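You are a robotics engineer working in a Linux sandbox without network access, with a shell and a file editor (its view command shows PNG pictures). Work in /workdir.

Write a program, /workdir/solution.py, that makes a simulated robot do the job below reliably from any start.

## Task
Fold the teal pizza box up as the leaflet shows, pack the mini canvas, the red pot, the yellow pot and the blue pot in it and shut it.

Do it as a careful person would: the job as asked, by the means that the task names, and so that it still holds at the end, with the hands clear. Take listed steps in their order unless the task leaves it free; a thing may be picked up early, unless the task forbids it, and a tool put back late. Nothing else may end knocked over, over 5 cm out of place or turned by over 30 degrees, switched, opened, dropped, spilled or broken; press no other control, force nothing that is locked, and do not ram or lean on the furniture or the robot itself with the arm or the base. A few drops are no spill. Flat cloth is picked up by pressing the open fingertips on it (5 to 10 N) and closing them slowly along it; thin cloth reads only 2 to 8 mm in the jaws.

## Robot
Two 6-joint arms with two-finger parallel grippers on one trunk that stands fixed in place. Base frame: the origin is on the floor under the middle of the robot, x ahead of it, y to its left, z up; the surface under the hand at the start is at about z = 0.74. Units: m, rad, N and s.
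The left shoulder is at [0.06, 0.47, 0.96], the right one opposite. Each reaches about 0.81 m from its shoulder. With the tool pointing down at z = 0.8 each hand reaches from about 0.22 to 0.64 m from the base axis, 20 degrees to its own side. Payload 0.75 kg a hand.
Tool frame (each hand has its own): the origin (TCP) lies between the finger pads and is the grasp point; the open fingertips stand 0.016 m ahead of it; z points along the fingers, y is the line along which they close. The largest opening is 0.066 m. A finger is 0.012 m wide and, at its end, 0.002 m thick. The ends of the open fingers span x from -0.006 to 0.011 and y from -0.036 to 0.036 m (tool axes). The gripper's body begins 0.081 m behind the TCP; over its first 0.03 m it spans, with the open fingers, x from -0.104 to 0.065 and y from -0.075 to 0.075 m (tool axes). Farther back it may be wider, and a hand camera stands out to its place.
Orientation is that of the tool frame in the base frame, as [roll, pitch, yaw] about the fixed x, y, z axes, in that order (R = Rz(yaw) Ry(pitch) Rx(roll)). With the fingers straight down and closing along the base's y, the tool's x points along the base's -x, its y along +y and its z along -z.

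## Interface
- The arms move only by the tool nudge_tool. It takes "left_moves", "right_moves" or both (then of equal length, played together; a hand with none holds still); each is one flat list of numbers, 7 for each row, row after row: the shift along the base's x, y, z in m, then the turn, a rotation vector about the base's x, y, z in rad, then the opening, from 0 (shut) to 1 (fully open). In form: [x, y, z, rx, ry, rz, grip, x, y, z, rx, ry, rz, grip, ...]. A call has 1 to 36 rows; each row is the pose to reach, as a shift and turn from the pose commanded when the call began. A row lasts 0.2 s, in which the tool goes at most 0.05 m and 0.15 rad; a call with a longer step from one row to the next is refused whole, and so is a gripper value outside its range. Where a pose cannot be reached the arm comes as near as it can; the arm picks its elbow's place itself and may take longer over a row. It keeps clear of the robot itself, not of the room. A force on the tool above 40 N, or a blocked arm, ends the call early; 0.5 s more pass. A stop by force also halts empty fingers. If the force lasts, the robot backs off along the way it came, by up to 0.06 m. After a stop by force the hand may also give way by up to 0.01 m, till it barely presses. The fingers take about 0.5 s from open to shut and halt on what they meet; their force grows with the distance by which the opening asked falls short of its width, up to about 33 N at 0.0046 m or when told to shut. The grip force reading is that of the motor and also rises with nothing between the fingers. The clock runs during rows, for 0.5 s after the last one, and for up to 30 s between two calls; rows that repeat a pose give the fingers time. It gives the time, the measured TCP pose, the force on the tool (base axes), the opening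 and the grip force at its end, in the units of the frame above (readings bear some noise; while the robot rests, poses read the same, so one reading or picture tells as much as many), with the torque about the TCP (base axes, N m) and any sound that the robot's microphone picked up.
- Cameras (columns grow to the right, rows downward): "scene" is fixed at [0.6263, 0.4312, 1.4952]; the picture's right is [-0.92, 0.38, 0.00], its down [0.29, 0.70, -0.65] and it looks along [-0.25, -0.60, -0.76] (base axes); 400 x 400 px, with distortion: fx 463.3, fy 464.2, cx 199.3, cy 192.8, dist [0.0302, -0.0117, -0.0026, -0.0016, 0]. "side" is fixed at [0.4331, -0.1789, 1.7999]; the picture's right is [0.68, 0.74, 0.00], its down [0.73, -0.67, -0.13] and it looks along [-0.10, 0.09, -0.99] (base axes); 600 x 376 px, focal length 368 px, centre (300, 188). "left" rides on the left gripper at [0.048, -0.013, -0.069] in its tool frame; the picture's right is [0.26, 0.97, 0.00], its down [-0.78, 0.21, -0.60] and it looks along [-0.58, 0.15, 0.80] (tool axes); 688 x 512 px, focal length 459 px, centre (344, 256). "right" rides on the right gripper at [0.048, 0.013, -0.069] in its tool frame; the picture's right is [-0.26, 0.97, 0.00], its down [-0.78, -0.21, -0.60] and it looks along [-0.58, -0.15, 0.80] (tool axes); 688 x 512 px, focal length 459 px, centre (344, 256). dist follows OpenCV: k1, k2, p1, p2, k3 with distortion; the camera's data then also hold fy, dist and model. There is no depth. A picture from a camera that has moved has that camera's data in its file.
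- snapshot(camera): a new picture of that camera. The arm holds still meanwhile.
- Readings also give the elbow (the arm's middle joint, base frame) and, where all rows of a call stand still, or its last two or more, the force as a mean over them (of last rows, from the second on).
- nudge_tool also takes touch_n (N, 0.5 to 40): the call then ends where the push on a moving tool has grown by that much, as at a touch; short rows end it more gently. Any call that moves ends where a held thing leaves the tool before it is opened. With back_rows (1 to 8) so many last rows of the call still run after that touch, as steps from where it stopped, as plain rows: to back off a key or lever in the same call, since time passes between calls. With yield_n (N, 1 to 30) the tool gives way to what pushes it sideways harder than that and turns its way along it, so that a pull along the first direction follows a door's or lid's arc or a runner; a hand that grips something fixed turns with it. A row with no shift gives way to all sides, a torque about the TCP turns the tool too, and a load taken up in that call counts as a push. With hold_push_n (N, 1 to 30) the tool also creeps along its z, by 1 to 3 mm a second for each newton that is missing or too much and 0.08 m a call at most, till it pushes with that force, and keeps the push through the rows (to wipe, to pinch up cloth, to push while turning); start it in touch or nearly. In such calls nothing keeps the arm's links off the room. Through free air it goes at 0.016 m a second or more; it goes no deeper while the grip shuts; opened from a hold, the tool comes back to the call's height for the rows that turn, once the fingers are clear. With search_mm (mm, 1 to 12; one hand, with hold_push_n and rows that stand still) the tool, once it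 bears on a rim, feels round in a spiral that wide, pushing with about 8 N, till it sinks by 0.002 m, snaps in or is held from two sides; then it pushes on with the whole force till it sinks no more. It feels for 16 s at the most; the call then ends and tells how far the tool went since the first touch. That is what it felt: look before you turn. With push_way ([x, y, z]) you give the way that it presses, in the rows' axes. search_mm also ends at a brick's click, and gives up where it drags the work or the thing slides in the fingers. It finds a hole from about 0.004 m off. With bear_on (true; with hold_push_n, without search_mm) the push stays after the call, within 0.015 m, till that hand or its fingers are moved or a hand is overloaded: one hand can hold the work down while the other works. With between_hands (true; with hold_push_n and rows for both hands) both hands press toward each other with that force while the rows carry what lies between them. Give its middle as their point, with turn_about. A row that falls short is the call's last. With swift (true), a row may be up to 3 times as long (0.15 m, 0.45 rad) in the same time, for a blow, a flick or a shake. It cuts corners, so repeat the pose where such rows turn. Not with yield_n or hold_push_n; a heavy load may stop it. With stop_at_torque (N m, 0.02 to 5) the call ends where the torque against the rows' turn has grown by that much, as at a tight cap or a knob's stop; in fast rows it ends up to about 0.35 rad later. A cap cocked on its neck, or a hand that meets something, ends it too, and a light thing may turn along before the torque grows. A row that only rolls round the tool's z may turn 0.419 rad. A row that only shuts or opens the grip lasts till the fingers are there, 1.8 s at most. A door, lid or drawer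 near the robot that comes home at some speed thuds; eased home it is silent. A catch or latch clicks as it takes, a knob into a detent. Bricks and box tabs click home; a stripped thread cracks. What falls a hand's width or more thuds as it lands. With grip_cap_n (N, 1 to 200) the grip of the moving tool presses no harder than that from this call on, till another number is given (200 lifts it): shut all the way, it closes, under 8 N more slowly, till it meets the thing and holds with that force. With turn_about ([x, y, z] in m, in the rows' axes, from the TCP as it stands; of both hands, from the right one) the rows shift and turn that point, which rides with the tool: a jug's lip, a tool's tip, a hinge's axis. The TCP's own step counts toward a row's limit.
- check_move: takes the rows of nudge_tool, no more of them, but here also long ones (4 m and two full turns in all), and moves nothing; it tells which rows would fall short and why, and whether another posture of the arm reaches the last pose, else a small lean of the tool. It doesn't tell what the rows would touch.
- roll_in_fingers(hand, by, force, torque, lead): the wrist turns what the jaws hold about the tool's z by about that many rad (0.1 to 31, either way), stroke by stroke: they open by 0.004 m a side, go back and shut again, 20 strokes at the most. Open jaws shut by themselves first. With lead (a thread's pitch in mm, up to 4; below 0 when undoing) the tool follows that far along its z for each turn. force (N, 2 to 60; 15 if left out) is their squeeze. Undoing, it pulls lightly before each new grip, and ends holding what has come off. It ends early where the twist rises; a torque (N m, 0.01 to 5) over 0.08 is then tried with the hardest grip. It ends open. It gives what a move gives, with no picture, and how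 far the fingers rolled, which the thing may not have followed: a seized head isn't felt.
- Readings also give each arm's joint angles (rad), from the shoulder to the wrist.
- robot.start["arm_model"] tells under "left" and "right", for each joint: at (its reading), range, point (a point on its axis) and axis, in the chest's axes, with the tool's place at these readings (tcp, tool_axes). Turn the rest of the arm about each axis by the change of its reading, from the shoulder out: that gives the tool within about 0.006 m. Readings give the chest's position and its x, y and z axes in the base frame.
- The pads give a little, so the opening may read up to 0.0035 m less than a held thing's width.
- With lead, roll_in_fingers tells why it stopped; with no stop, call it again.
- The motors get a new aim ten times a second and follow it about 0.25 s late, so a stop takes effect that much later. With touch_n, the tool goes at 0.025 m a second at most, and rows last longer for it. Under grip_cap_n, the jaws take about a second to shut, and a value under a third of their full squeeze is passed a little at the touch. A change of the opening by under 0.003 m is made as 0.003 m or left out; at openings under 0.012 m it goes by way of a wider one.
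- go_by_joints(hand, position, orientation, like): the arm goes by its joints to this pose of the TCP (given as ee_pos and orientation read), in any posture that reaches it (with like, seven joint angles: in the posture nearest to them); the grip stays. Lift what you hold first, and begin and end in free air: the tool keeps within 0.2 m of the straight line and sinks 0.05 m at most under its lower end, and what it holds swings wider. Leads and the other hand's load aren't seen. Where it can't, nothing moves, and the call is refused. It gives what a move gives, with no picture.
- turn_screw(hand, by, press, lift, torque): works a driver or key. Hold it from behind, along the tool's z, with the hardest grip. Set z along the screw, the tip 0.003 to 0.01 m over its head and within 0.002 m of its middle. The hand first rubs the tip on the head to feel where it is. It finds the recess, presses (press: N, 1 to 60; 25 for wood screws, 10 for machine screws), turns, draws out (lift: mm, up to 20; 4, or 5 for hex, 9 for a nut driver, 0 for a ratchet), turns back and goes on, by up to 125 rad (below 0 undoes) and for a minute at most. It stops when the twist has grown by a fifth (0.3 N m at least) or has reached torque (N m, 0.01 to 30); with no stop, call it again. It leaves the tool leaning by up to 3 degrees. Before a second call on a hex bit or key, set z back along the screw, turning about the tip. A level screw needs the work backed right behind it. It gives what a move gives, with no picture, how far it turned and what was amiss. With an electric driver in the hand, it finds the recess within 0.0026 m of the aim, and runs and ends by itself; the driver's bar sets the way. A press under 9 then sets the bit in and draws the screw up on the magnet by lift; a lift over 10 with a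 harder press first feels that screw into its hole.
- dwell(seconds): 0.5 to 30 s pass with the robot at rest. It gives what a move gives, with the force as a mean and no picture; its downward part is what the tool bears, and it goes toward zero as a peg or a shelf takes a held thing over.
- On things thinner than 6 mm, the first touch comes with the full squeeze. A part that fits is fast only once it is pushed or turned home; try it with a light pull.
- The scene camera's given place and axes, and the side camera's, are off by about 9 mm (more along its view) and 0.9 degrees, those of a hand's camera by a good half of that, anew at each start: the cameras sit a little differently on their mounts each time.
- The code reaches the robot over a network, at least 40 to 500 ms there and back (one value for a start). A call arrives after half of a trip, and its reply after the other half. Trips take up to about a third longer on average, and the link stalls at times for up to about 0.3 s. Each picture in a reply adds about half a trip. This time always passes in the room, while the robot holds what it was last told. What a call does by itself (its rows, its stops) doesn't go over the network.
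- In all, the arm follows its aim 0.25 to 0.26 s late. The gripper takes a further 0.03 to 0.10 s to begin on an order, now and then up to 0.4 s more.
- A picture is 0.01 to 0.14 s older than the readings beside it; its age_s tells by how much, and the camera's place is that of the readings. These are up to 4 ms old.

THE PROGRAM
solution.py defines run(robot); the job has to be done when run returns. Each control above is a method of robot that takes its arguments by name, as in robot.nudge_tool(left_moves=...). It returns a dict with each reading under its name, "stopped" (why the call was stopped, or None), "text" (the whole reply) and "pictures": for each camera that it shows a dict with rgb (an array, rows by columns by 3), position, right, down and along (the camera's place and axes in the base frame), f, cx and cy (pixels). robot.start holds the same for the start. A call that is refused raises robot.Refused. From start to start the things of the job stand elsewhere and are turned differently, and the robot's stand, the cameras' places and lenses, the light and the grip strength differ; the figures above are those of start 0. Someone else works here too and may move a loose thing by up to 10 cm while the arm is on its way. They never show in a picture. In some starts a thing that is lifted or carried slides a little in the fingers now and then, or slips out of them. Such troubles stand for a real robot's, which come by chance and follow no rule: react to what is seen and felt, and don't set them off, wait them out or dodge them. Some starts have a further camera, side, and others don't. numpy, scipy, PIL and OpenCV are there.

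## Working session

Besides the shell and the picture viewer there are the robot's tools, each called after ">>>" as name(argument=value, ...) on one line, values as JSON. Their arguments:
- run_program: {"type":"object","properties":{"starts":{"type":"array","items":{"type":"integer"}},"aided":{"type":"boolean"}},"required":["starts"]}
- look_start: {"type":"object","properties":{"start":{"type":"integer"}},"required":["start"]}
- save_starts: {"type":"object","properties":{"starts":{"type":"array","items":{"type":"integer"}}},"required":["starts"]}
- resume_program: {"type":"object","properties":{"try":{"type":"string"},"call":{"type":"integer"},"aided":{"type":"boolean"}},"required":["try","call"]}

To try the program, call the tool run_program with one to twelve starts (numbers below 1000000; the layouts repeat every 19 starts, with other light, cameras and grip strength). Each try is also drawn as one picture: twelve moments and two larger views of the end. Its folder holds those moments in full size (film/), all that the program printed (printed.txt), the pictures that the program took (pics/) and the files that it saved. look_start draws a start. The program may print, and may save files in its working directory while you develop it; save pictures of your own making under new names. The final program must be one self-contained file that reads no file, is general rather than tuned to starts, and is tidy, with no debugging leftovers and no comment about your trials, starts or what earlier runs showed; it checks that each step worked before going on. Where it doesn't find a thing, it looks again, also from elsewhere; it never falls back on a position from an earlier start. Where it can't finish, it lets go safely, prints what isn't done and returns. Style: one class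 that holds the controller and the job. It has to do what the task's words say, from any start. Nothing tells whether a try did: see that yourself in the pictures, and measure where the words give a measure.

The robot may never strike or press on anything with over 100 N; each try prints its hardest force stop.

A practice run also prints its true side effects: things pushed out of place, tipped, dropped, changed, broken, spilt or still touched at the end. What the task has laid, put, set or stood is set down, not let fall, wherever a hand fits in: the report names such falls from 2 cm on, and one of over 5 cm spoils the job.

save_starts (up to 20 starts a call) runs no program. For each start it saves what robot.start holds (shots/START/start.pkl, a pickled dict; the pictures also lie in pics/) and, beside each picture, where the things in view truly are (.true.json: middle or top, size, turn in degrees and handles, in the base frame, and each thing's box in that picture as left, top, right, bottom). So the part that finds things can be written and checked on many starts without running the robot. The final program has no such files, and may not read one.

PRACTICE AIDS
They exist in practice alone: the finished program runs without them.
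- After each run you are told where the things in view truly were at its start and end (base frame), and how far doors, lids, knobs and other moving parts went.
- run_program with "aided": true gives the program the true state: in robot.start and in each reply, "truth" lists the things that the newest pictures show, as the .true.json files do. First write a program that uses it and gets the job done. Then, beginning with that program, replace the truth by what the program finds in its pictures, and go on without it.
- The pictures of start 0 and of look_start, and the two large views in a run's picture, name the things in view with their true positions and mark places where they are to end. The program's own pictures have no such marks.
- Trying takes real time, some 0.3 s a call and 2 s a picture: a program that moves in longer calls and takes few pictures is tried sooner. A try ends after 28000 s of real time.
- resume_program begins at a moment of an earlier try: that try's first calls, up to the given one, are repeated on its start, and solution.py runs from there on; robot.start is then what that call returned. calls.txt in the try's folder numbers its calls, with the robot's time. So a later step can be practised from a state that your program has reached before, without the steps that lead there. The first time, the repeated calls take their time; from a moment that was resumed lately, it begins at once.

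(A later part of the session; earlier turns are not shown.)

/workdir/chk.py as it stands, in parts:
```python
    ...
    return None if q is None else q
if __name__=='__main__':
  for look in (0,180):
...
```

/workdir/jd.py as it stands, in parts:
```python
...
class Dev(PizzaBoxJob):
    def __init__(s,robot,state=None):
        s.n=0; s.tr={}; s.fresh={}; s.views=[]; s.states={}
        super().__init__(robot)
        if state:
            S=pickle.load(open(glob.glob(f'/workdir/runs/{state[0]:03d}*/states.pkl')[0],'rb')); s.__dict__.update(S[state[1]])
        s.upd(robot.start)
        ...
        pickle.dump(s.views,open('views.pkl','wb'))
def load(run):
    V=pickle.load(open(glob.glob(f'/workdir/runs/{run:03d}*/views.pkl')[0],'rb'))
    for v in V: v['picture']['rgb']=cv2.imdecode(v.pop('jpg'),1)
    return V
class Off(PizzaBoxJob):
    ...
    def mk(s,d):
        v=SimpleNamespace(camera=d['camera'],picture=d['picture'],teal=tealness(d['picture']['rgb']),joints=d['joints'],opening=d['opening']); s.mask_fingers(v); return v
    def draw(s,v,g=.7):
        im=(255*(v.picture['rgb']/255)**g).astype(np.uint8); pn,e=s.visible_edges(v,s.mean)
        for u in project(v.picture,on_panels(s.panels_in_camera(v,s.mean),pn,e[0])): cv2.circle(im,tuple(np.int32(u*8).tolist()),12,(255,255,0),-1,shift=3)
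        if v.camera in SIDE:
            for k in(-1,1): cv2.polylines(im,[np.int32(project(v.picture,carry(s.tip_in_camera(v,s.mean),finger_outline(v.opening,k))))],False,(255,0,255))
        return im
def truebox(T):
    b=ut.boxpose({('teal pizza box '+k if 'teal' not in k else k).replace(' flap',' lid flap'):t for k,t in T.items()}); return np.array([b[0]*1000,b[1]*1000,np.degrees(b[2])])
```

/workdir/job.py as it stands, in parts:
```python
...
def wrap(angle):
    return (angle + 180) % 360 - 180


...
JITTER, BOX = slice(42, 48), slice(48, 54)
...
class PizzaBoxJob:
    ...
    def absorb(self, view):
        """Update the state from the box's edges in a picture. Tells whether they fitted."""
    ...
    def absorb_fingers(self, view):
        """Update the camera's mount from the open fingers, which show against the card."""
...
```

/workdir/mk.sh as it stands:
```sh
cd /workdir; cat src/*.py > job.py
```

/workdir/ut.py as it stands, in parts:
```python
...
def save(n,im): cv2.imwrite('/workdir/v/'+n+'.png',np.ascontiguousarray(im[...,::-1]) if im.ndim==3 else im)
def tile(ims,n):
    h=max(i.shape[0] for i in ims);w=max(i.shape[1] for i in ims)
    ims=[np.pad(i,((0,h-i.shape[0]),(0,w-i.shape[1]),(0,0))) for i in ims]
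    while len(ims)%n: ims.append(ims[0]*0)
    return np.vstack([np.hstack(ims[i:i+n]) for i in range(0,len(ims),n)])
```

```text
start 22: the program ran to its end; ended at 110 s after 72 calls; force stops 0; side effects: none; picture: runs/063_start22/film.png
truly, at the start (base frame, m): teal pizza box middle [0.294, -0.192, 0.741], turned 119.0 degrees; mini canvas middle [0.527, 0.007, 0.749], turned -178.0 degrees; teal pizza box inside top [0.293, -0.192, 0.743], turned 119.0 degrees; red pot middle [0.323, 0.09, 0.75], turned -92.0 degrees; yellow pot middle [0.575, -0.098, 0.75], turned 10.0 degrees; blue pot middle [0.437, 0.189, 0.75], turned 14.0 degrees; teal pizza box left side middle [0.348, -0.29, 0.741], turned to 0.0 degrees (shut 90.0, open 0.0); teal pizza box front wall middle [0.397, -0.135, 0.741], turned to -0.0 degrees (shut 90.0, open 0.0); teal pizza box left front ear middle [0.451, -0.233, 0.741], turned to -0.0 degrees (shut 90.0, open 0.0); teal pizza box wall top middle [0.422, -0.121, 0.741], turned to -0.0 degrees (shut 90.0, open 0.0); teal pizza box inner wall middle [0.447, -0.107, 0.741], turned to 0.0 degrees (shut 90.0, open 0.0); teal pizza box right side middle [0.24, -0.093, 0.741], turned to 0.0 degrees (shut 90.0, open 0.0); teal pizza box back wall middle [0.192, -0.248, 0.741], turned to -0.0 degrees (shut 90.0, open 0.0); teal pizza box right front ear middle [0.343, -0.037, 0.741], turned to -0.0 degrees (shut 90.0, open 0.0); teal pizza box left back ear middle [0.246, -0.346, 0.741], turned to 0.0 degrees (shut 90.0, open 0.0); teal pizza box lid middle [0.093, -0.302, 0.741], turned to 0.0 degrees (shut 90.0, open 0.0)
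truly, at the end (base frame, m): teal pizza box middle [0.294, -0.192, 0.741], turned 119.0 degrees; mini canvas middle [0.527, 0.007, 0.749], turned -178.0 degrees; teal pizza box inside top [0.293, -0.192, 0.743], turned 119.0 degrees; red pot middle [0.323, 0.09, 0.75], turned -92.0 degrees; yellow pot middle [0.575, -0.098, 0.75], turned 10.0 degrees; blue pot middle [0.437, 0.189, 0.75], turned 14.0 degrees; teal pizza box inner wall middle [0.447, -0.107, 0.741], turned to 0.0 degrees (shut 90.0, open 0.0); teal pizza box wall top middle [0.422, -0.121, 0.741], turned to -0.0 degrees (shut 90.0, open 0.0); teal pizza box front wall middle [0.397, -0.135, 0.741], turned to -0.0 degrees (shut 90.0, open 0.0); teal pizza box left front ear middle [0.451, -0.233, 0.741], turned to -0.0 degrees (shut 90.0, open 0.0); teal pizza box right front ear middle [0.343, -0.037, 0.741], turned to -0.0 degrees (shut 90.0, open 0.0); teal pizza box left side middle [0.348, -0.29, 0.741], turned to 0.0 degrees (shut 90.0, open 0.0); teal pizza box right side middle [0.24, -0.093, 0.741], turned to 0.0 degrees (shut 90.0, open 0.0); teal pizza box back wall middle [0.192, -0.248, 0.741], turned to -0.0 degrees (shut 90.0, open 0.0); teal pizza box left back ear middle [0.246, -0.346, 0.741], turned to 0.0 degrees (shut 90.0, open 0.0); leaflet middle [0.557, -0.502, 0.873], turned -140.0 degrees
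truly, parts that move: teal pizza box left side turns from 90 (shut) to 0 (open) degrees: 0 at the start, 0 to 0 on the way, 0 at the end; teal pizza box front wall turns from 90 (shut) to 0 (open) degrees: -0 at the start, -0 to -0 on the way, -0 at the end; teal pizza box left front ear turns from 90 (shut) to 0 (open) degrees: -0 at the start, -0 to -0 on the way, -0 at the end; teal pizza box wall top turns from 90 (shut) to 0 (open) degrees: -0 at the start, -0 to -0 on the way, -0 at the end; teal pizza box inner wall turns from 90 (shut) to 0 (open) degrees: 0 at the start, 0 to 0 on the way, 0 at the end; teal pizza box right side turns from 90 (shut) to 0 (open) degrees: 0 at the start, 0 to 0 on the way, 0 at the end; teal pizza box back wall turns from 90 (shut) to 0 (open) degrees: -0 at the start, -0 to -0 on the way, -0 at the end; teal pizza box right front ear turns from 90 (shut) to 0 (open) degrees: -0 at the start, -0 to -0 on the way, -0 at the end

start 23: the program ran to its end; ended at 122 s after 71 calls; force stops 0; side effects: none; picture: runs/063_start23/film.png
truly, at the start (base frame, m): teal pizza box middle [0.495, -0.113, 0.741], turned 179.0 degrees; mini canvas middle [0.603, 0.3, 0.749], turned -88.0 degrees; teal pizza box inside top [0.495, -0.115, 0.743], turned 179.0 degrees; red pot middle [0.546, 0.208, 0.75], turned 152.0 degrees; yellow pot middle [0.446, 0.249, 0.75], turned 116.0 degrees; blue pot middle [0.395, 0.387, 0.75], turned 5.0 degrees; teal pizza box right front ear middle [0.386, 0.006, 0.741], turned to -0.0 degrees (shut 90.0, open 0.0); teal pizza box right side middle [0.383, -0.111, 0.741], turned to 0.0 degrees (shut 90.0, open 0.0); teal pizza box front wall middle [0.498, 0.004, 0.741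], turned to -0.0 degrees (shut 90.0, open 0.0); teal pizza box wall top middle [0.498, 0.033, 0.741], turned to -0.0 degrees (shut 90.0, open 0.0); teal pizza box inner wall middle [0.499, 0.061, 0.741], turned to 0.0 degrees (shut 90.0, open 0.0); teal pizza box right back ear middle [0.381, -0.228, 0.741], turned to 0.0 degrees (shut 90.0, open 0.0); teal pizza box back wall middle [0.493, -0.23, 0.741], turned to -0.0 degrees (shut 90.0, open 0.0); teal pizza box left front ear middle [0.61, 0.002, 0.741], turned to -0.0 degrees (shut 90.0, open 0.0); teal pizza box left side middle [0.608, -0.115, 0.741], turned to 0.0 degrees (shut 90.0, open 0.0); teal pizza box right lid wing middle [0.389, -0.344, 0.741], turned to 0.0 degrees (shut 90.0, open 0.0)
truly, at the end (base frame, m): teal pizza box middle [0.495, -0.113, 0.741], turned 179.0 degrees; mini canvas middle [0.603, 0.3, 0.749], turned -88.0 degrees; teal pizza box inside top [0.495, -0.115, 0.743], turned 179.0 degrees; red pot middle [0.546, 0.208, 0.75], turned 152.0 degrees; yellow pot middle [0.446, 0.249, 0.75], turned 116.0 degrees; blue pot middle [0.395, 0.387, 0.75], turned 5.0 degrees; teal pizza box right side middle [0.383, -0.111, 0.741], turned to 0.0 degrees (shut 90.0, open 0.0); teal pizza box back wall middle [0.493, -0.23, 0.741], turned to -0.0 degrees (shut 90.0, open 0.0); teal pizza box front wall middle [0.498, 0.004, 0.741], turned to -0.0 degrees (shut 90.0, open 0.0); teal pizza box right back ear middle [0.381, -0.228, 0.741], turned to 0.0 degrees (shut 90.0, open 0.0); teal pizza box left side middle [0.608, -0.115, 0.741], turned to 0.0 degrees (shut 90.0, open 0.0); teal pizza box right front ear middle [0.386, 0.006, 0.741], turned to -0.0 degrees (shut 90.0, open 0.0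); teal pizza box wall top middle [0.498, 0.033, 0.741], turned to -0.0 degrees (shut 90.0, open 0.0); teal pizza box left back ear middle [0.605, -0.232, 0.741], turned to 0.0 degrees (shut 90.0, open 0.0); teal pizza box inner wall middle [0.499, 0.061, 0.741], turned to 0.0 degrees (shut 90.0, open 0.0); teal pizza box left front ear middle [0.61, 0.002, 0.741], turned to -0.0 degrees (shut 90.0, open 0.0)
truly, parts that move: teal pizza box right front ear turns from 90 (shut) to 0 (open) degrees: -0 at the start, -0 to -0 on the way, -0 at the end; teal pizza box right side turns from 90 (shut) to 0 (open) degrees: 0 at the start, 0 to 0 on the way, 0 at the end; teal pizza box front wall turns from 90 (shut) to 0 (open) degrees: -0 at the start, -0 to -0 on the way, -0 at the end; teal pizza box wall top turns from 90 (shut) to 0 (open) degrees: -0 at the start, -0 to -0 on the way, -0 at the end; teal pizza box inner wall turns from 90 (shut) to 0 (open) degrees: 0 at the start, 0 to 0 on the way, 0 at the end; teal pizza box right back ear turns from 90 (shut) to 0 (open) degrees: 0 at the start, 0 to 0 on the way, 0 at the end; teal pizza box back wall turns from 90 (shut) to 0 (open) degrees: -0 at the start, -0 to -0 on the way, -0 at the end; teal pizza box left front ear turns from 90 (shut) to 0 (open) degrees: -0 at the start, -0 to -0 on the way, -0 at the end

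start 26: the program ran to its end; ended at 106 s after 71 calls; force stops 0; side effects: none; picture: runs/063_start26/film.png
truly, at the start (base frame, m): teal pizza box middle [0.433, -0.26, 0.741], turned 114.0 degrees; mini canvas middle [0.663, 0.163, 0.749], turned -10.0 degrees; teal pizza box inside top [0.431, -0.261, 0.743], turned 114.0 degrees; red pot middle [0.46, -0.037, 0.75], turned -37.0 degrees; yellow pot middle [0.548, -0.028, 0.75], turned 134.0 degrees; blue pot middle [0.361, -0.034, 0.75], turned -38.0 degrees; teal pizza box back wall middle [0.326, -0.307, 0.741], turned to -0.0 degrees (shut 90.0, open 0.0); teal pizza box left back ear middle [0.371, -0.41, 0.741], turned to 0.0 degrees (shut 90.0, open 0.0); teal pizza box left side middle [0.478, -0.363, 0.741], turned to 0.0 degrees (shut 90.0, open 0.0); leaflet middle [0.506, -0.542, 0.873], turned -141.0 degrees; teal pizza box lid middle [0.223, -0.352, 0.741], turned to 0.0 degrees (shut 90.0, open 0.0); teal pizza box right back ear middle [0.281, -0.204, 0.741], turned to 0.0 degrees (shut 90.0, open 0.0); teal pizza box left lid wing middle [0.261, -0.447, 0.741], turned to 0.0 degrees (shut 90.0, open 0.0); teal pizza box right side middle [0.388, -0.158, 0.741], turned to 0.0 degrees (shut 90.0, open 0.0); teal pizza box front wall middle [0.541, -0.214, 0.741], turned to -0.0 degrees (shut 90.0, open 0.0); teal pizza box left front ear middle [0.585, -0.316, 0.741], turned to -0.0 degrees (shut 90.0, open 0.0)
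truly, at the end (base frame, m): teal pizza box middle [0.433, -0.26, 0.741], turned 114.0 degrees; mini canvas middle [0.663, 0.163, 0.749], turned -10.0 degrees; teal pizza box inside top [0.431, -0.261, 0.743], turned 114.0 degrees; red pot middle [0.46, -0.037, 0.75], turned -37.0 degrees; yellow pot middle [0.548, -0.028, 0.75], turned 134.0 degrees; blue pot middle [0.361, -0.034, 0.75], turned -38.0 degrees; teal pizza box right front ear middle [0.496, -0.111, 0.741], turned to -0.0 degrees (shut 90.0, open 0.0); teal pizza box right side middle [0.388, -0.158, 0.741], turned to 0.0 degrees (shut 90.0, open 0.0); teal pizza box front wall middle [0.541, -0.214, 0.741], turned to -0.0 degrees (shut 90.0, open 0.0); teal pizza box wall top middle [0.567, -0.202, 0.741], turned to -0.0 degrees (shut 90.0, open 0.0); teal pizza box inner wall middle [0.593, -0.191, 0.741], turned to 0.0 degrees (shut 90.0, open 0.0); teal pizza box right back ear middle [0.281, -0.204, 0.741], turned to 0.0 degrees (shut 90.0, open 0.0); teal pizza box back wall middle [0.326, -0.307, 0.741], turned to -0.0 degrees (shut 90.0, open 0.0); teal pizza box left front ear middle [0.585, -0.316, 0.741], turned to -0.0 degrees (shut 90.0, open 0.0); teal pizza box left side middle [0.478, -0.363, 0.741], turned to 0.0 degrees (shut 90.0, open 0.0); teal pizza box left back ear middle [0.371, -0.41, 0.741], turned to 0.0 degrees (shut 90.0, open 0.0)
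truly, parts that move: teal pizza box back wall turns from 90 (shut) to 0 (open) degrees: -0 at the start, -0 to -0 on the way, -0 at the end; teal pizza box left back ear turns from 90 (shut) to 0 (open) degrees: 0 at the start, 0 to 0 on the way, 0 at the end; teal pizza box left side turns from 90 (shut) to 0 (open) degrees: 0 at the start, 0 to 0 on the way, 0 at the end; teal pizza box lid turns from 90 (shut) to 0 (open) degrees: 0 at the start, 0 to 0 on the way, 0 at the end; teal pizza box right back ear turns from 90 (shut) to 0 (open) degrees: 0 at the start, 0 to 0 on the way, 0 at the end; teal pizza box left lid wing turns from 90 (shut) to 0 (open) degrees: 0 at the start, 0 to 0 on the way, 0 at the end; teal pizza box right side turns from 90 (shut) to 0 (open) degrees: 0 at the start, 0 to 0 on the way, 0 at the end; teal pizza box front wall turns from 90 (shut) to 0 (open) degrees: -0 at the start, -0 to -0 on the way, -0 at the end

start 29: the program ran to its end; ended at 113 s after 73 calls; force stops 0; side effects: none; picture: runs/063_start29/film.png
truly, at the start (base frame, m): teal pizza box middle [0.311, -0.148, 0.741], turned 113.0 degrees; mini canvas middle [0.627, 0.188, 0.749], turned -86.0 degrees; teal pizza box inside top [0.31, -0.149, 0.743], turned 113.0 degrees; red pot middle [0.498, 0.257, 0.75], turned -38.0 degrees; yellow pot middle [0.311, 0.074, 0.75], turned 130.0 degrees; blue pot middle [0.467, 0.076, 0.75], turned -54.0 degrees; teal pizza box right side middle [0.267, -0.045, 0.741], turned to 0.0 degrees (shut 90.0, open 0.0); teal pizza box right front ear middle [0.375, 0.001, 0.741], turned to -0.0 degrees (shut 90.0, open 0.0); teal pizza box right back ear middle [0.16, -0.091, 0.741], turned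 to 0.0 degrees (shut 90.0, open 0.0); teal pizza box front wall middle [0.419, -0.102, 0.741], turned to -0.0 degrees (shut 90.0, open 0.0); teal pizza box back wall middle [0.203, -0.194, 0.741], turned to -0.0 degrees (shut 90.0, open 0.0); teal pizza box wall top middle [0.446, -0.091, 0.741], turned to -0.0 degrees (shut 90.0, open 0.0); teal pizza box inner wall middle [0.472, -0.079, 0.741], turned to 0.0 degrees (shut 90.0, open 0.0); teal pizza box left side middle [0.355, -0.251, 0.741], turned to 0.0 degrees (shut 90.0, open 0.0); teal pizza box left front ear middle [0.463, -0.205, 0.741], turned to -0.0 degrees (shut 90.0, open 0.0); teal pizza box left back ear middle [0.248, -0.297, 0.741], turned to 0.0 degrees (shut 90.0, open 0.0)
truly, at the end (base frame, m): teal pizza box middle [0.311, -0.148, 0.741], turned 113.0 degrees; mini canvas middle [0.627, 0.188, 0.749], turned -86.0 degrees; teal pizza box inside top [0.31, -0.149, 0.743], turned 113.0 degrees; red pot middle [0.498, 0.257, 0.75], turned -38.0 degrees; yellow pot middle [0.311, 0.074, 0.75], turned 130.0 degrees; blue pot middle [0.467, 0.076, 0.75], turned -54.0 degrees; teal pizza box wall top middle [0.446, -0.091, 0.741], turned to -0.0 degrees (shut 90.0, open 0.0); teal pizza box inner wall middle [0.472, -0.079, 0.741], turned to 0.0 degrees (shut 90.0, open 0.0); teal pizza box front wall middle [0.419, -0.102, 0.741], turned to -0.0 degrees (shut 90.0, open 0.0); teal pizza box left front ear middle [0.463, -0.205, 0.741], turned to -0.0 degrees (shut 90.0, open 0.0); teal pizza box right front ear middle [0.375, 0.001, 0.741], turned to -0.0 degrees (shut 90.0, open 0.0); teal pizza box left side middle [0.355, -0.251, 0.741], turned to 0.0 degrees (shut 90.0, open 0.0); teal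 pizza box right side middle [0.267, -0.045, 0.741], turned to 0.0 degrees (shut 90.0, open 0.0); teal pizza box back wall middle [0.203, -0.194, 0.741], turned to -0.0 degrees (shut 90.0, open 0.0); teal pizza box left back ear middle [0.248, -0.297, 0.741], turned to 0.0 degrees (shut 90.0, open 0.0); leaflet middle [0.683, -0.383, 0.873], turned -140.0 degrees
truly, parts that move: teal pizza box right side turns from 90 (shut) to 0 (open) degrees: 0 at the start, 0 to 0 on the way, 0 at the end; teal pizza box right front ear turns from 90 (shut) to 0 (open) degrees: -0 at the start, -0 to -0 on the way, -0 at the end; teal pizza box right back ear turns from 90 (shut) to 0 (open) degrees: 0 at the start, 0 to 0 on the way, 0 at the end; teal pizza box front wall turns from 90 (shut) to 0 (open) degrees: -0 at the start, -0 to -0 on the way, -0 at the end; teal pizza box back wall turns from 90 (shut) to 0 (open) degrees: -0 at the start, -0 to -0 on the way, -0 at the end; teal pizza box wall top turns from 90 (shut) to 0 (open) degrees: -0 at the start, -0 to -0 on the way, -0 at the end; teal pizza box inner wall turns from 90 (shut) to 0 (open) degrees: 0 at the start, 0 to 0 on the way, 0 at the end; teal pizza box left side turns from 90 (shut) to 0 (open) degrees: 0 at the start, 0 to 0 on the way, 0 at the end

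start 31: the program ran to its end; ended at 117 s after 72 calls; force stops 0; side effects: none; picture: runs/063_start31/film.png
truly, at the start (base frame, m): teal pizza box middle [0.329, -0.249, 0.741], turned 99.0 degrees; mini canvas middle [0.581, 0.079, 0.749], turned -49.0 degrees; teal pizza box inside top [0.327, -0.25, 0.743], turned 99.0 degrees; red pot middle [0.379, -0.024, 0.75], turned -110.0 degrees; yellow pot middle [0.585, -0.019, 0.75], turned 31.0 degrees; blue pot middle [0.485, -0.026, 0.75], turned 149.0 degrees; teal pizza box right front ear middle [0.427, -0.12, 0.741], turned to -0.0 degrees (shut 90.0, open 0.0); teal pizza box right side middle [0.311, -0.139, 0.741], turned to 0.0 degrees (shut 90.0, open 0.0); teal pizza box left front ear middle [0.463, -0.341, 0.741], turned to -0.0 degrees (shut 90.0, open 0.0); teal pizza box left side middle [0.347, -0.36, 0.741], turned to 0.0 degrees (shut 90.0, open 0.0); leaflet middle [0.507, -0.553, 0.873], turned -150.0 degrees; teal pizza box front wall middle [0.444, -0.231, 0.741], turned to -0.0 degrees (shut 90.0, open 0.0); teal pizza box wall top middle [0.473, -0.226, 0.741], turned to -0.0 degrees (shut 90.0, open 0.0); teal pizza box inner wall middle [0.501, -0.221, 0.741], turned to 0.0 degrees (shut 90.0, open 0.0); teal pizza box right back ear middle [0.195, -0.158, 0.741], turned to 0.0 degrees (shut 90.0, open 0.0); teal pizza box left back ear middle [0.231, -0.379, 0.741], turned to 0.0 degrees (shut 90.0, open 0.0)
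truly, at the end (base frame, m): teal pizza box middle [0.329, -0.249, 0.741], turned 99.0 degrees; mini canvas middle [0.581, 0.079, 0.749], turned -49.0 degrees; teal pizza box inside top [0.327, -0.25, 0.743], turned 99.0 degrees; red pot middle [0.379, -0.024, 0.75], turned -110.0 degrees; yellow pot middle [0.585, -0.019, 0.75], turned 31.0 degrees; blue pot middle [0.485, -0.026, 0.75], turned 149.0 degrees; teal pizza box right front ear middle [0.427, -0.12, 0.741], turned to -0.0 degrees (shut 90.0, open 0.0); teal pizza box wall top middle [0.473, -0.226, 0.741], turned to -0.0 degrees (shut 90.0, open 0.0); teal pizza box inner wall middle [0.501, -0.221, 0.741], turned to 0.0 degrees (shut 90.0, open 0.0); teal pizza box front wall middle [0.444, -0.231, 0.741], turned to -0.0 degrees (shut 90.0, open 0.0); teal pizza box right side middle [0.311, -0.139, 0.741], turned to 0.0 degrees (shut 90.0, open 0.0); teal pizza box left front ear middle [0.463, -0.341, 0.741], turned to -0.0 degrees (shut 90.0, open 0.0); teal pizza box right back ear middle [0.195, -0.158, 0.741], turned to 0.0 degrees (shut 90.0, open 0.0); teal pizza box left side middle [0.347, -0.36, 0.741], turned to 0.0 degrees (shut 90.0, open 0.0); teal pizza box back wall middle [0.213, -0.268, 0.741], turned to -0.0 degrees (shut 90.0, open 0.0); teal pizza box left back ear middle [0.231, -0.379, 0.741], turned to 0.0 degrees (shut 90.0, open 0.0)
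truly, parts that move: teal pizza box right front ear turns from 90 (shut) to 0 (open) degrees: -0 at the start, -0 to -0 on the way, -0 at the end; teal pizza box right side turns from 90 (shut) to 0 (open) degrees: 0 at the start, 0 to 0 on the way, 0 at the end; teal pizza box left front ear turns from 90 (shut) to 0 (open) degrees: -0 at the start, -0 to -0 on the way, -0 at the end; teal pizza box left side turns from 90 (shut) to 0 (open) degrees: 0 at the start, 0 to 0 on the way, 0 at the end; teal pizza box front wall turns from 90 (shut) to 0 (open) degrees: -0 at the start, -0 to -0 on the way, -0 at the end; teal pizza box wall top turns from 90 (shut) to 0 (open) degrees: -0 at the start, -0 to -0 on the way, -0 at the end; teal pizza box inner wall turns from 90 (shut) to 0 (open) degrees: 0 at the start, 0 to 0 on the way, 0 at the end; teal pizza box right back ear turns from 90 (shut) to 0 (open) degrees: 0 at the start, 0 to 0 on the way, 0 at the end

start 32: the program ran to its end; ended at 101 s after 73 calls; force stops 0; side effects: none; picture: runs/063_start32/film.png
truly, at the start (base frame, m): teal pizza box middle [0.341, -0.256, 0.741], turned 145.0 degrees; mini canvas middle [0.643, 0.084, 0.749], turned 134.0 degrees; teal pizza box inside top [0.34, -0.257, 0.743], turned 145.0 degrees; red pot middle [0.501, 0.175, 0.75], turned -83.0 degrees; yellow pot middle [0.508, -0.071, 0.75], turned 121.0 degrees; blue pot middle [0.55, -0.001, 0.75], turned 14.0 degrees; teal pizza box left side middle [0.433, -0.32, 0.741], turned to 0.0 degrees (shut 90.0, open 0.0); teal pizza box front wall middle [0.408, -0.159, 0.741], turned to -0.0 degrees (shut 90.0, open 0.0); teal pizza box wall top middle [0.424, -0.136, 0.741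], turned to -0.0 degrees (shut 90.0, open 0.0); teal pizza box left front ear middle [0.5, -0.223, 0.741], turned to -0.0 degrees (shut 90.0, open 0.0); teal pizza box right side middle [0.249, -0.192, 0.741], turned to 0.0 degrees (shut 90.0, open 0.0); teal pizza box back wall middle [0.274, -0.352, 0.741], turned to -0.0 degrees (shut 90.0, open 0.0); teal pizza box inner wall middle [0.44, -0.112, 0.741], turned to 0.0 degrees (shut 90.0, open 0.0); teal pizza box left back ear middle [0.366, -0.416, 0.741], turned to 0.0 degrees (shut 90.0, open 0.0); teal pizza box right front ear middle [0.316, -0.095, 0.741], turned to -0.0 degrees (shut 90.0, open 0.0); leaflet middle [0.584, -0.426, 0.873], turned -133.0 degrees
truly, at the end (base frame, m): teal pizza box middle [0.341, -0.256, 0.741], turned 145.0 degrees; mini canvas middle [0.643, 0.084, 0.749], turned 134.0 degrees; teal pizza box inside top [0.34, -0.257, 0.743], turned 145.0 degrees; red pot middle [0.501, 0.175, 0.75], turned -83.0 degrees; yellow pot middle [0.508, -0.071, 0.75], turned 121.0 degrees; blue pot middle [0.55, -0.001, 0.75], turned 14.0 degrees; teal pizza box inner wall middle [0.44, -0.112, 0.741], turned to 0.0 degrees (shut 90.0, open 0.0); teal pizza box wall top middle [0.424, -0.136, 0.741], turned to -0.0 degrees (shut 90.0, open 0.0); teal pizza box front wall middle [0.408, -0.159, 0.741], turned to -0.0 degrees (shut 90.0, open 0.0); teal pizza box left front ear middle [0.5, -0.223, 0.741], turned to -0.0 degrees (shut 90.0, open 0.0); teal pizza box right front ear middle [0.316, -0.095, 0.741], turned to -0.0 degrees (shut 90.0, open 0.0); teal pizza box left side middle [0.433, -0.32, 0.741], turned to 0.0 degrees (shut 90.0, open 0.0); teal pizza box right side middle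 [0.249, -0.192, 0.741], turned to 0.0 degrees (shut 90.0, open 0.0); leaflet middle [0.584, -0.426, 0.873], turned -133.0 degrees; teal pizza box back wall middle [0.274, -0.352, 0.741], turned to -0.0 degrees (shut 90.0, open 0.0); teal pizza box left back ear middle [0.366, -0.416, 0.741], turned to 0.0 degrees (shut 90.0, open 0.0)
truly, parts that move: teal pizza box left side turns from 90 (shut) to 0 (open) degrees: 0 at the start, 0 to 0 on the way, 0 at the end; teal pizza box front wall turns from 90 (shut) to 0 (open) degrees: -0 at the start, -0 to -0 on the way, -0 at the end; teal pizza box wall top turns from 90 (shut) to 0 (open) degrees: -0 at the start, -0 to -0 on the way, -0 at the end; teal pizza box left front ear turns from 90 (shut) to 0 (open) degrees: -0 at the start, -0 to -0 on the way, -0 at the end; teal pizza box right side turns from 90 (shut) to 0 (open) degrees: 0 at the start, 0 to 0 on the way, 0 at the end; teal pizza box back wall turns from 90 (shut) to 0 (open) degrees: -0 at the start, -0 to -0 on the way, -0 at the end; teal pizza box inner wall turns from 90 (shut) to 0 (open) degrees: 0 at the start, 0 to 0 on the way, 0 at the end; teal pizza box left back ear turns from 90 (shut) to 0 (open) degrees: 0 at the start, 0 to 0 on the way, 0 at the end

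start 33: the program ran to its end; ended at 110 s after 71 calls; force stops 0; side effects: none; picture: runs/063_start33/film.png
truly, at the start (base frame, m): teal pizza box middle [0.379, -0.131, 0.741], turned 19.0 degrees; mini canvas middle [0.456, 0.225, 0.749], turned -20.0 degrees; teal pizza box inside top [0.378, -0.129, 0.743], turned 19.0 degrees; red pot middle [0.549, 0.23, 0.75], turned 43.0 degrees; yellow pot middle [0.248, 0.323, 0.75], turned 73.0 degrees; blue pot middle [0.368, 0.413, 0.75], turned -41.0 degrees; teal pizza box back wall middle [0.341, -0.02, 0.741], turned to -0.0 degrees (shut 90.0, open 0.0); teal pizza box left back ear middle [0.235, -0.057, 0.741], turned to 0.0 degrees (shut 90.0, open 0.0); teal pizza box left lid wing middle [0.207, 0.056, 0.741], turned to 0.0 degrees (shut 90.0, open 0.0); teal pizza box lid middle [0.305, 0.086, 0.741], turned to 0.0 degrees (shut 90.0, open 0.0); teal pizza box left side middle [0.273, -0.167, 0.741], turned to 0.0 degrees (shut 90.0, open 0.0); teal pizza box right back ear middle [0.447, 0.016, 0.741], turned to 0.0 degrees (shut 90.0, open 0.0); teal pizza box right lid wing middle [0.4, 0.122, 0.741], turned to 0.0 degrees (shut 90.0, open 0.0); teal pizza box lid flap middle [0.27, 0.188, 0.741], turned to 0.0 degrees (shut 90.0, open 0.0); teal pizza box right side middle [0.485, -0.095, 0.741], turned to 0.0 degrees (shut 90.0, open 0.0); teal pizza box front wall middle [0.417, -0.242, 0.741], turned to -0.0 degrees (shut 90.0, open 0.0)
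truly, at the end (base frame, m): teal pizza box middle [0.379, -0.131, 0.741], turned 19.0 degrees; mini canvas middle [0.456, 0.225, 0.749], turned -20.0 degrees; teal pizza box inside top [0.378, -0.129, 0.743], turned 19.0 degrees; red pot middle [0.549, 0.23, 0.75], turned 43.0 degrees; yellow pot middle [0.248, 0.323, 0.75], turned 73.0 degrees; blue pot middle [0.368, 0.413, 0.75], turned -41.0 degrees; teal pizza box right side middle [0.485, -0.095, 0.741], turned to 0.0 degrees (shut 90.0, open 0.0); teal pizza box right front ear middle [0.523, -0.206, 0.741], turned to -0.0 degrees (shut 90.0, open 0.0); teal pizza box lid flap middle [0.27, 0.188, 0.741], turned to 0.0 degrees (shut 90.0, open 0.0); teal pizza box right back ear middle [0.447, 0.016, 0.741], turned to 0.0 degrees (shut 90.0, open 0.0); teal pizza box front wall middle [0.417, -0.242, 0.741], turned to -0.0 degrees (shut 90.0, open 0.0); teal pizza box back wall middle [0.341, -0.02, 0.741], turned to -0.0 degrees (shut 90.0, open 0.0); teal pizza box wall top middle [0.426, -0.269, 0.741], turned to -0.0 degrees (shut 90.0, open 0.0); teal pizza box inner wall middle [0.435, -0.296, 0.741], turned to 0.0 degrees (shut 90.0, open 0.0); teal pizza box right lid wing middle [0.4, 0.122, 0.741], turned to 0.0 degrees (shut 90.0, open 0.0); teal pizza box left side middle [0.273, -0.167, 0.741], turned to 0.0 degrees (shut 90.0, open 0.0)
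truly, parts that move: teal pizza box back wall turns from 90 (shut) to 0 (open) degrees: -0 at the start, -0 to -0 on the way, -0 at the end; teal pizza box left back ear turns from 90 (shut) to 0 (open) degrees: 0 at the start, 0 to 0 on the way, 0 at the end; teal pizza box left lid wing turns from 90 (shut) to 0 (open) degrees: 0 at the start, 0 to 0 on the way, 0 at the end; teal pizza box lid turns from 90 (shut) to 0 (open) degrees: 0 at the start, 0 to 0 on the way, 0 at the end; teal pizza box left side turns from 90 (shut) to 0 (open) degrees: 0 at the start, 0 to 0 on the way, 0 at the end; teal pizza box right back ear turns from 90 (shut) to 0 (open) degrees: 0 at the start, 0 to 0 on the way, 0 at the end; teal pizza box right lid wing turns from 90 (shut) to 0 (open) degrees: 0 at the start, 0 to 0 on the way, 0 at the end; teal pizza box lid flap turns from 90 (shut) to 0 (open) degrees: 0 at the start, 0 to 0 on the way, 0 at the end
```

```bash
cd /workdir
sed -i "s#runs/{run:03d}\*/views.pkl#runs/{run:03d}_start{st}/views.pkl#; s#def load(run):#def load(run,st='*'):#; s#runs/{state\[0\]:03d}\*/states.pkl')\[0\],'rb')); s.__dict__.update(S\[state\[1\]\])#runs/{state[0]:03d}_start{state[1]}/states.pkl')[0],'rb')); s.__dict__.update(S[state[2]])#" jd.py
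cat > rep.py <<'E'
from jd import *
np.set_printoptions(precision=1,suppress=True,linewidth=200)
def rep(st,draw=()):
    V=load(63,st); s=Off(); k=[i for i,v in enumerate(V) if v['camera']=='scene'][-1]
    s.mean,s.cov=V[k+1]['mean'].copy(),V[k+1]['cov'].copy(); tb=truebox(V[-1]['truth']); I=[]; o=''; t=time.time()
    for i,d in enumerate(V[k+1:k+17]):
        v=s.mk(d); o+=' '+d['camera'][0]
        if i%8<3: a=s.absorb_fingers(v); o+=f"F{s.last_fit.share*10:.0f}"
        a=s.absorb(v); f=s.last_fit; o+=f"{'+' if a else '-'}"+(f"{f.matched}/{f.share*10:.0f}/{f.surprise:.0f}" if f else '')
        if i in draw: I.append(s.draw(v))
    m=s.mean[BOX]; print(st,o,f'{time.time()-t:.0f}s\n   box err',m[:2]-tb[:2],round(wrap(m[5]-tb[2]),1),'cam',s.mean[9:15],s.mean[24:30],'base',s.mean[6:9],s.mean[21:24])
    return s,I
if __name__=='__main__':
    I=[]
    for st in (19,20,21,22,23,26,29,31,32,33):
        s,J=rep(st,(0,8)); I+=J
    ut.save('a',ut.tile([cv2.resize(i,None,fx=.55,fy=.55,interpolation=cv2.INTER_AREA) for i in I],4))
E
python3 rep.py
```

```text
19  rF0+141/7/3 rF0+117/7/0 rF0+47/5/1 r+170/8/1 r+161/9/1 r+101/10/0 r+97/8/1 r+124/7/1 lF0+251/9/2 lF0+176/8/1 lF1+261/7/1 l+251/9/2 l+257/6/1 l+183/10/1 l+147/8/1 l+182/8/0 4s
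   box err [1.3 1.1] 1.0 cam [ 4.  -1.6 -7.8  0.1 -0.2  0.1] [-0.3  1.1  9.8 -0.4 -0.  -0.1] base [0.1 0.3 1.4] [ 0.2  0.2 -0.9]
20  rF0+157/9/1 rF0+115/10/0 rF1+162/9/2 r+162/9/1 r+224/9/1 r+219/10/1 r+111/10/1 r+78/8/0 lF0+239/9/2 lF0+145/10/2 lF0+180/8/1 l+339/9/1 l+236/8/1 l+171/9/1 l+164/8/1 l+107/7/1 4s
   box err [-6.1 -0.7] 0.2 cam [ 1.4  2.   1.2  0.1 -0.2  0. ] [ 3.8 -2.2 -5.6 -0.3  0.7  0.3] base [0.4 0.7 1.1] [-0.3 -0.5  0.4]
21  rF0+254/9/1 rF0+165/9/2 rF0+86/7/2 r+198/8/1 r+152/9/1 r+162/8/2 r+120/8/1 r+145/8/1 lF0+220/8/2 lF0+156/7/2 lF0+260/8/1 l+227/8/1 l+255/8/1 l+159/8/1 l+216/8/1 l+115/7/0 4s
   box err [-2.9 -2.8] -0.7 cam [ 1.3  0.9 -9.5 -0.2  0.6  0.5] [ 1.7  5.7 10.6  0.3  0.3  0.2] base [-0.6  1.6  0.3] [ 0.6 -1.5 -1.8]
22  rF0-13/1/3 rF0-8/1/2 rF0-5/1/2 r-43/3/6 r-14/1/3 r-7/0/2 r-4/0/2 r+42/6/5 lF0+207/9/8 lF0+139/7/3 lF0+188/8/1 l+115/5/1 l+190/7/1 l+144/7/1 l+64/5/1 l+93/8/1 4s
   box err [-8.9 -0.6] -1.1 cam [ 3.5 -1.2 -2.6  0.2 -0.  -0.2] [ 3.8  0.5 -0.9 -0.   0.2 -0.1] base [ 1.3  0.8 -1.4] [-1.3 -0.2  0.6]
23  rF1+174/8/2 rF0+127/8/1 rF1+172/10/1 r+172/9/1 r+155/8/1 r+221/10/1 r+143/10/1 r+113/8/1 lF0+224/9/1 lF0+163/8/2 lF0+232/9/1 l+260/9/1 l+277/8/1 l+178/8/1 l+215/8/1 l+120/7/1 4s
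   box err [-2.5  1.5] -0.4 cam [ 2.   0.8 -4.9 -0.   0.1 -0.2] [-1.1  1.4  0.5 -0.5  0.  -0.1] base [0.1 0.3 0.7] [-0.2 -0.2 -1.1]
26  rF0+200/9/3 rF1+132/9/1 rF0+110/8/1 r+149/9/1 r+143/8/1 r+132/10/1 r+163/9/1 r+95/7/0 lF0+223/9/1 lF0+167/9/1 lF0+217/9/0 l+189/8/1 l+262/8/1 l+184/8/1 l+180/8/0 l+151/9/1 4s
   box err [3.2 0.4] 0.6 cam [-2.8 -0.4  4.1 -0.4 -0.3 -0.1] [ 3.8  5.2  1.6 -0.5  0.1  0.1] base [ 0.3 -1.2 -0.9] [0.2 1.5 1.2]
29  rF0+170/9/1 rF0+94/8/1 rF0+47/6/1 r+207/9/2 r-82/4/1 r-73/4/1 r+103/6/1 r+63/5/1 lF0+230/7/3 lF2+113/8/1 lF1+201/8/1 l+132/8/2 l+221/8/1 l+163/8/1 l+81/6/1 l+95/8/1 4s
   box err [1.1 2.1] 1.6 cam [-0.7  0.8 -3.7  0.4 -0.2 -0.1] [-0.2 -3.1 -1.2 -0.1 -0.4  0.1] base [ 0.  -0.4  1. ] [0.  0.3 0.4]
31  rF0+159/10/1 rF0+112/9/1 rF0+103/9/1 r+216/9/1 r+151/7/1 r-57/4/1 r+139/8/1 r+89/8/0 lF0+194/9/2 lF0+145/8/1 lF0+215/9/1 l+116/8/1 l+251/8/1 l+170/9/1 l+179/8/0 l+103/8/0 4s
   box err [7.8 2.7] 0.5 cam [-1.8  0.2 -6.8  0.1  0.3  0.4] [-1.5 -1.9 -0.6 -0.5 -0.1  0.1] base [ 0.1 -0.7  0.4] [-0.   0.5  0.3]
32  rF2+214/8/2 rF2+186/8/1 rF0+126/9/1 r+186/8/1 r+139/8/1 r+160/7/1 r+126/10/1 r+147/8/1 lF1+218/8/1 lF1+139/8/1 lF0+240/8/1 l+257/8/1 l+267/9/1 l+206/8/1 l+203/8/1 l+109/8/0 4s
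   box err [-4.2  2.7] -0.0 cam [ 0.6 -3.2 -0.8  0.  -0.4 -0.2] [-2.4 -3.6 -1.  -0.4  0.2  0.1] base [-0.   0.3  0.1] [ 0.2 -0.4 -2.3]
33  rF1+219/9/1 rF0+143/9/2 rF0+104/10/1 r+206/9/1 r+222/9/2 r+254/10/1 r+149/9/1 r+95/8/1 lF0+221/10/2 lF0+150/10/1 lF0+125/10/1 l+152/10/1 l+205/9/1 l+183/10/1 l+186/10/1 l+125/9/1 3s
   box err [ 4.1 -0.9] 0.2 cam [ 4.   3.3  1.7 -0.2 -0.2 -0. ] [  1.2  -1.9 -10.5   0.2   0.4   0.1] base [0.2 2.2 0.8] [-0.1 -2.1  0.8]
```

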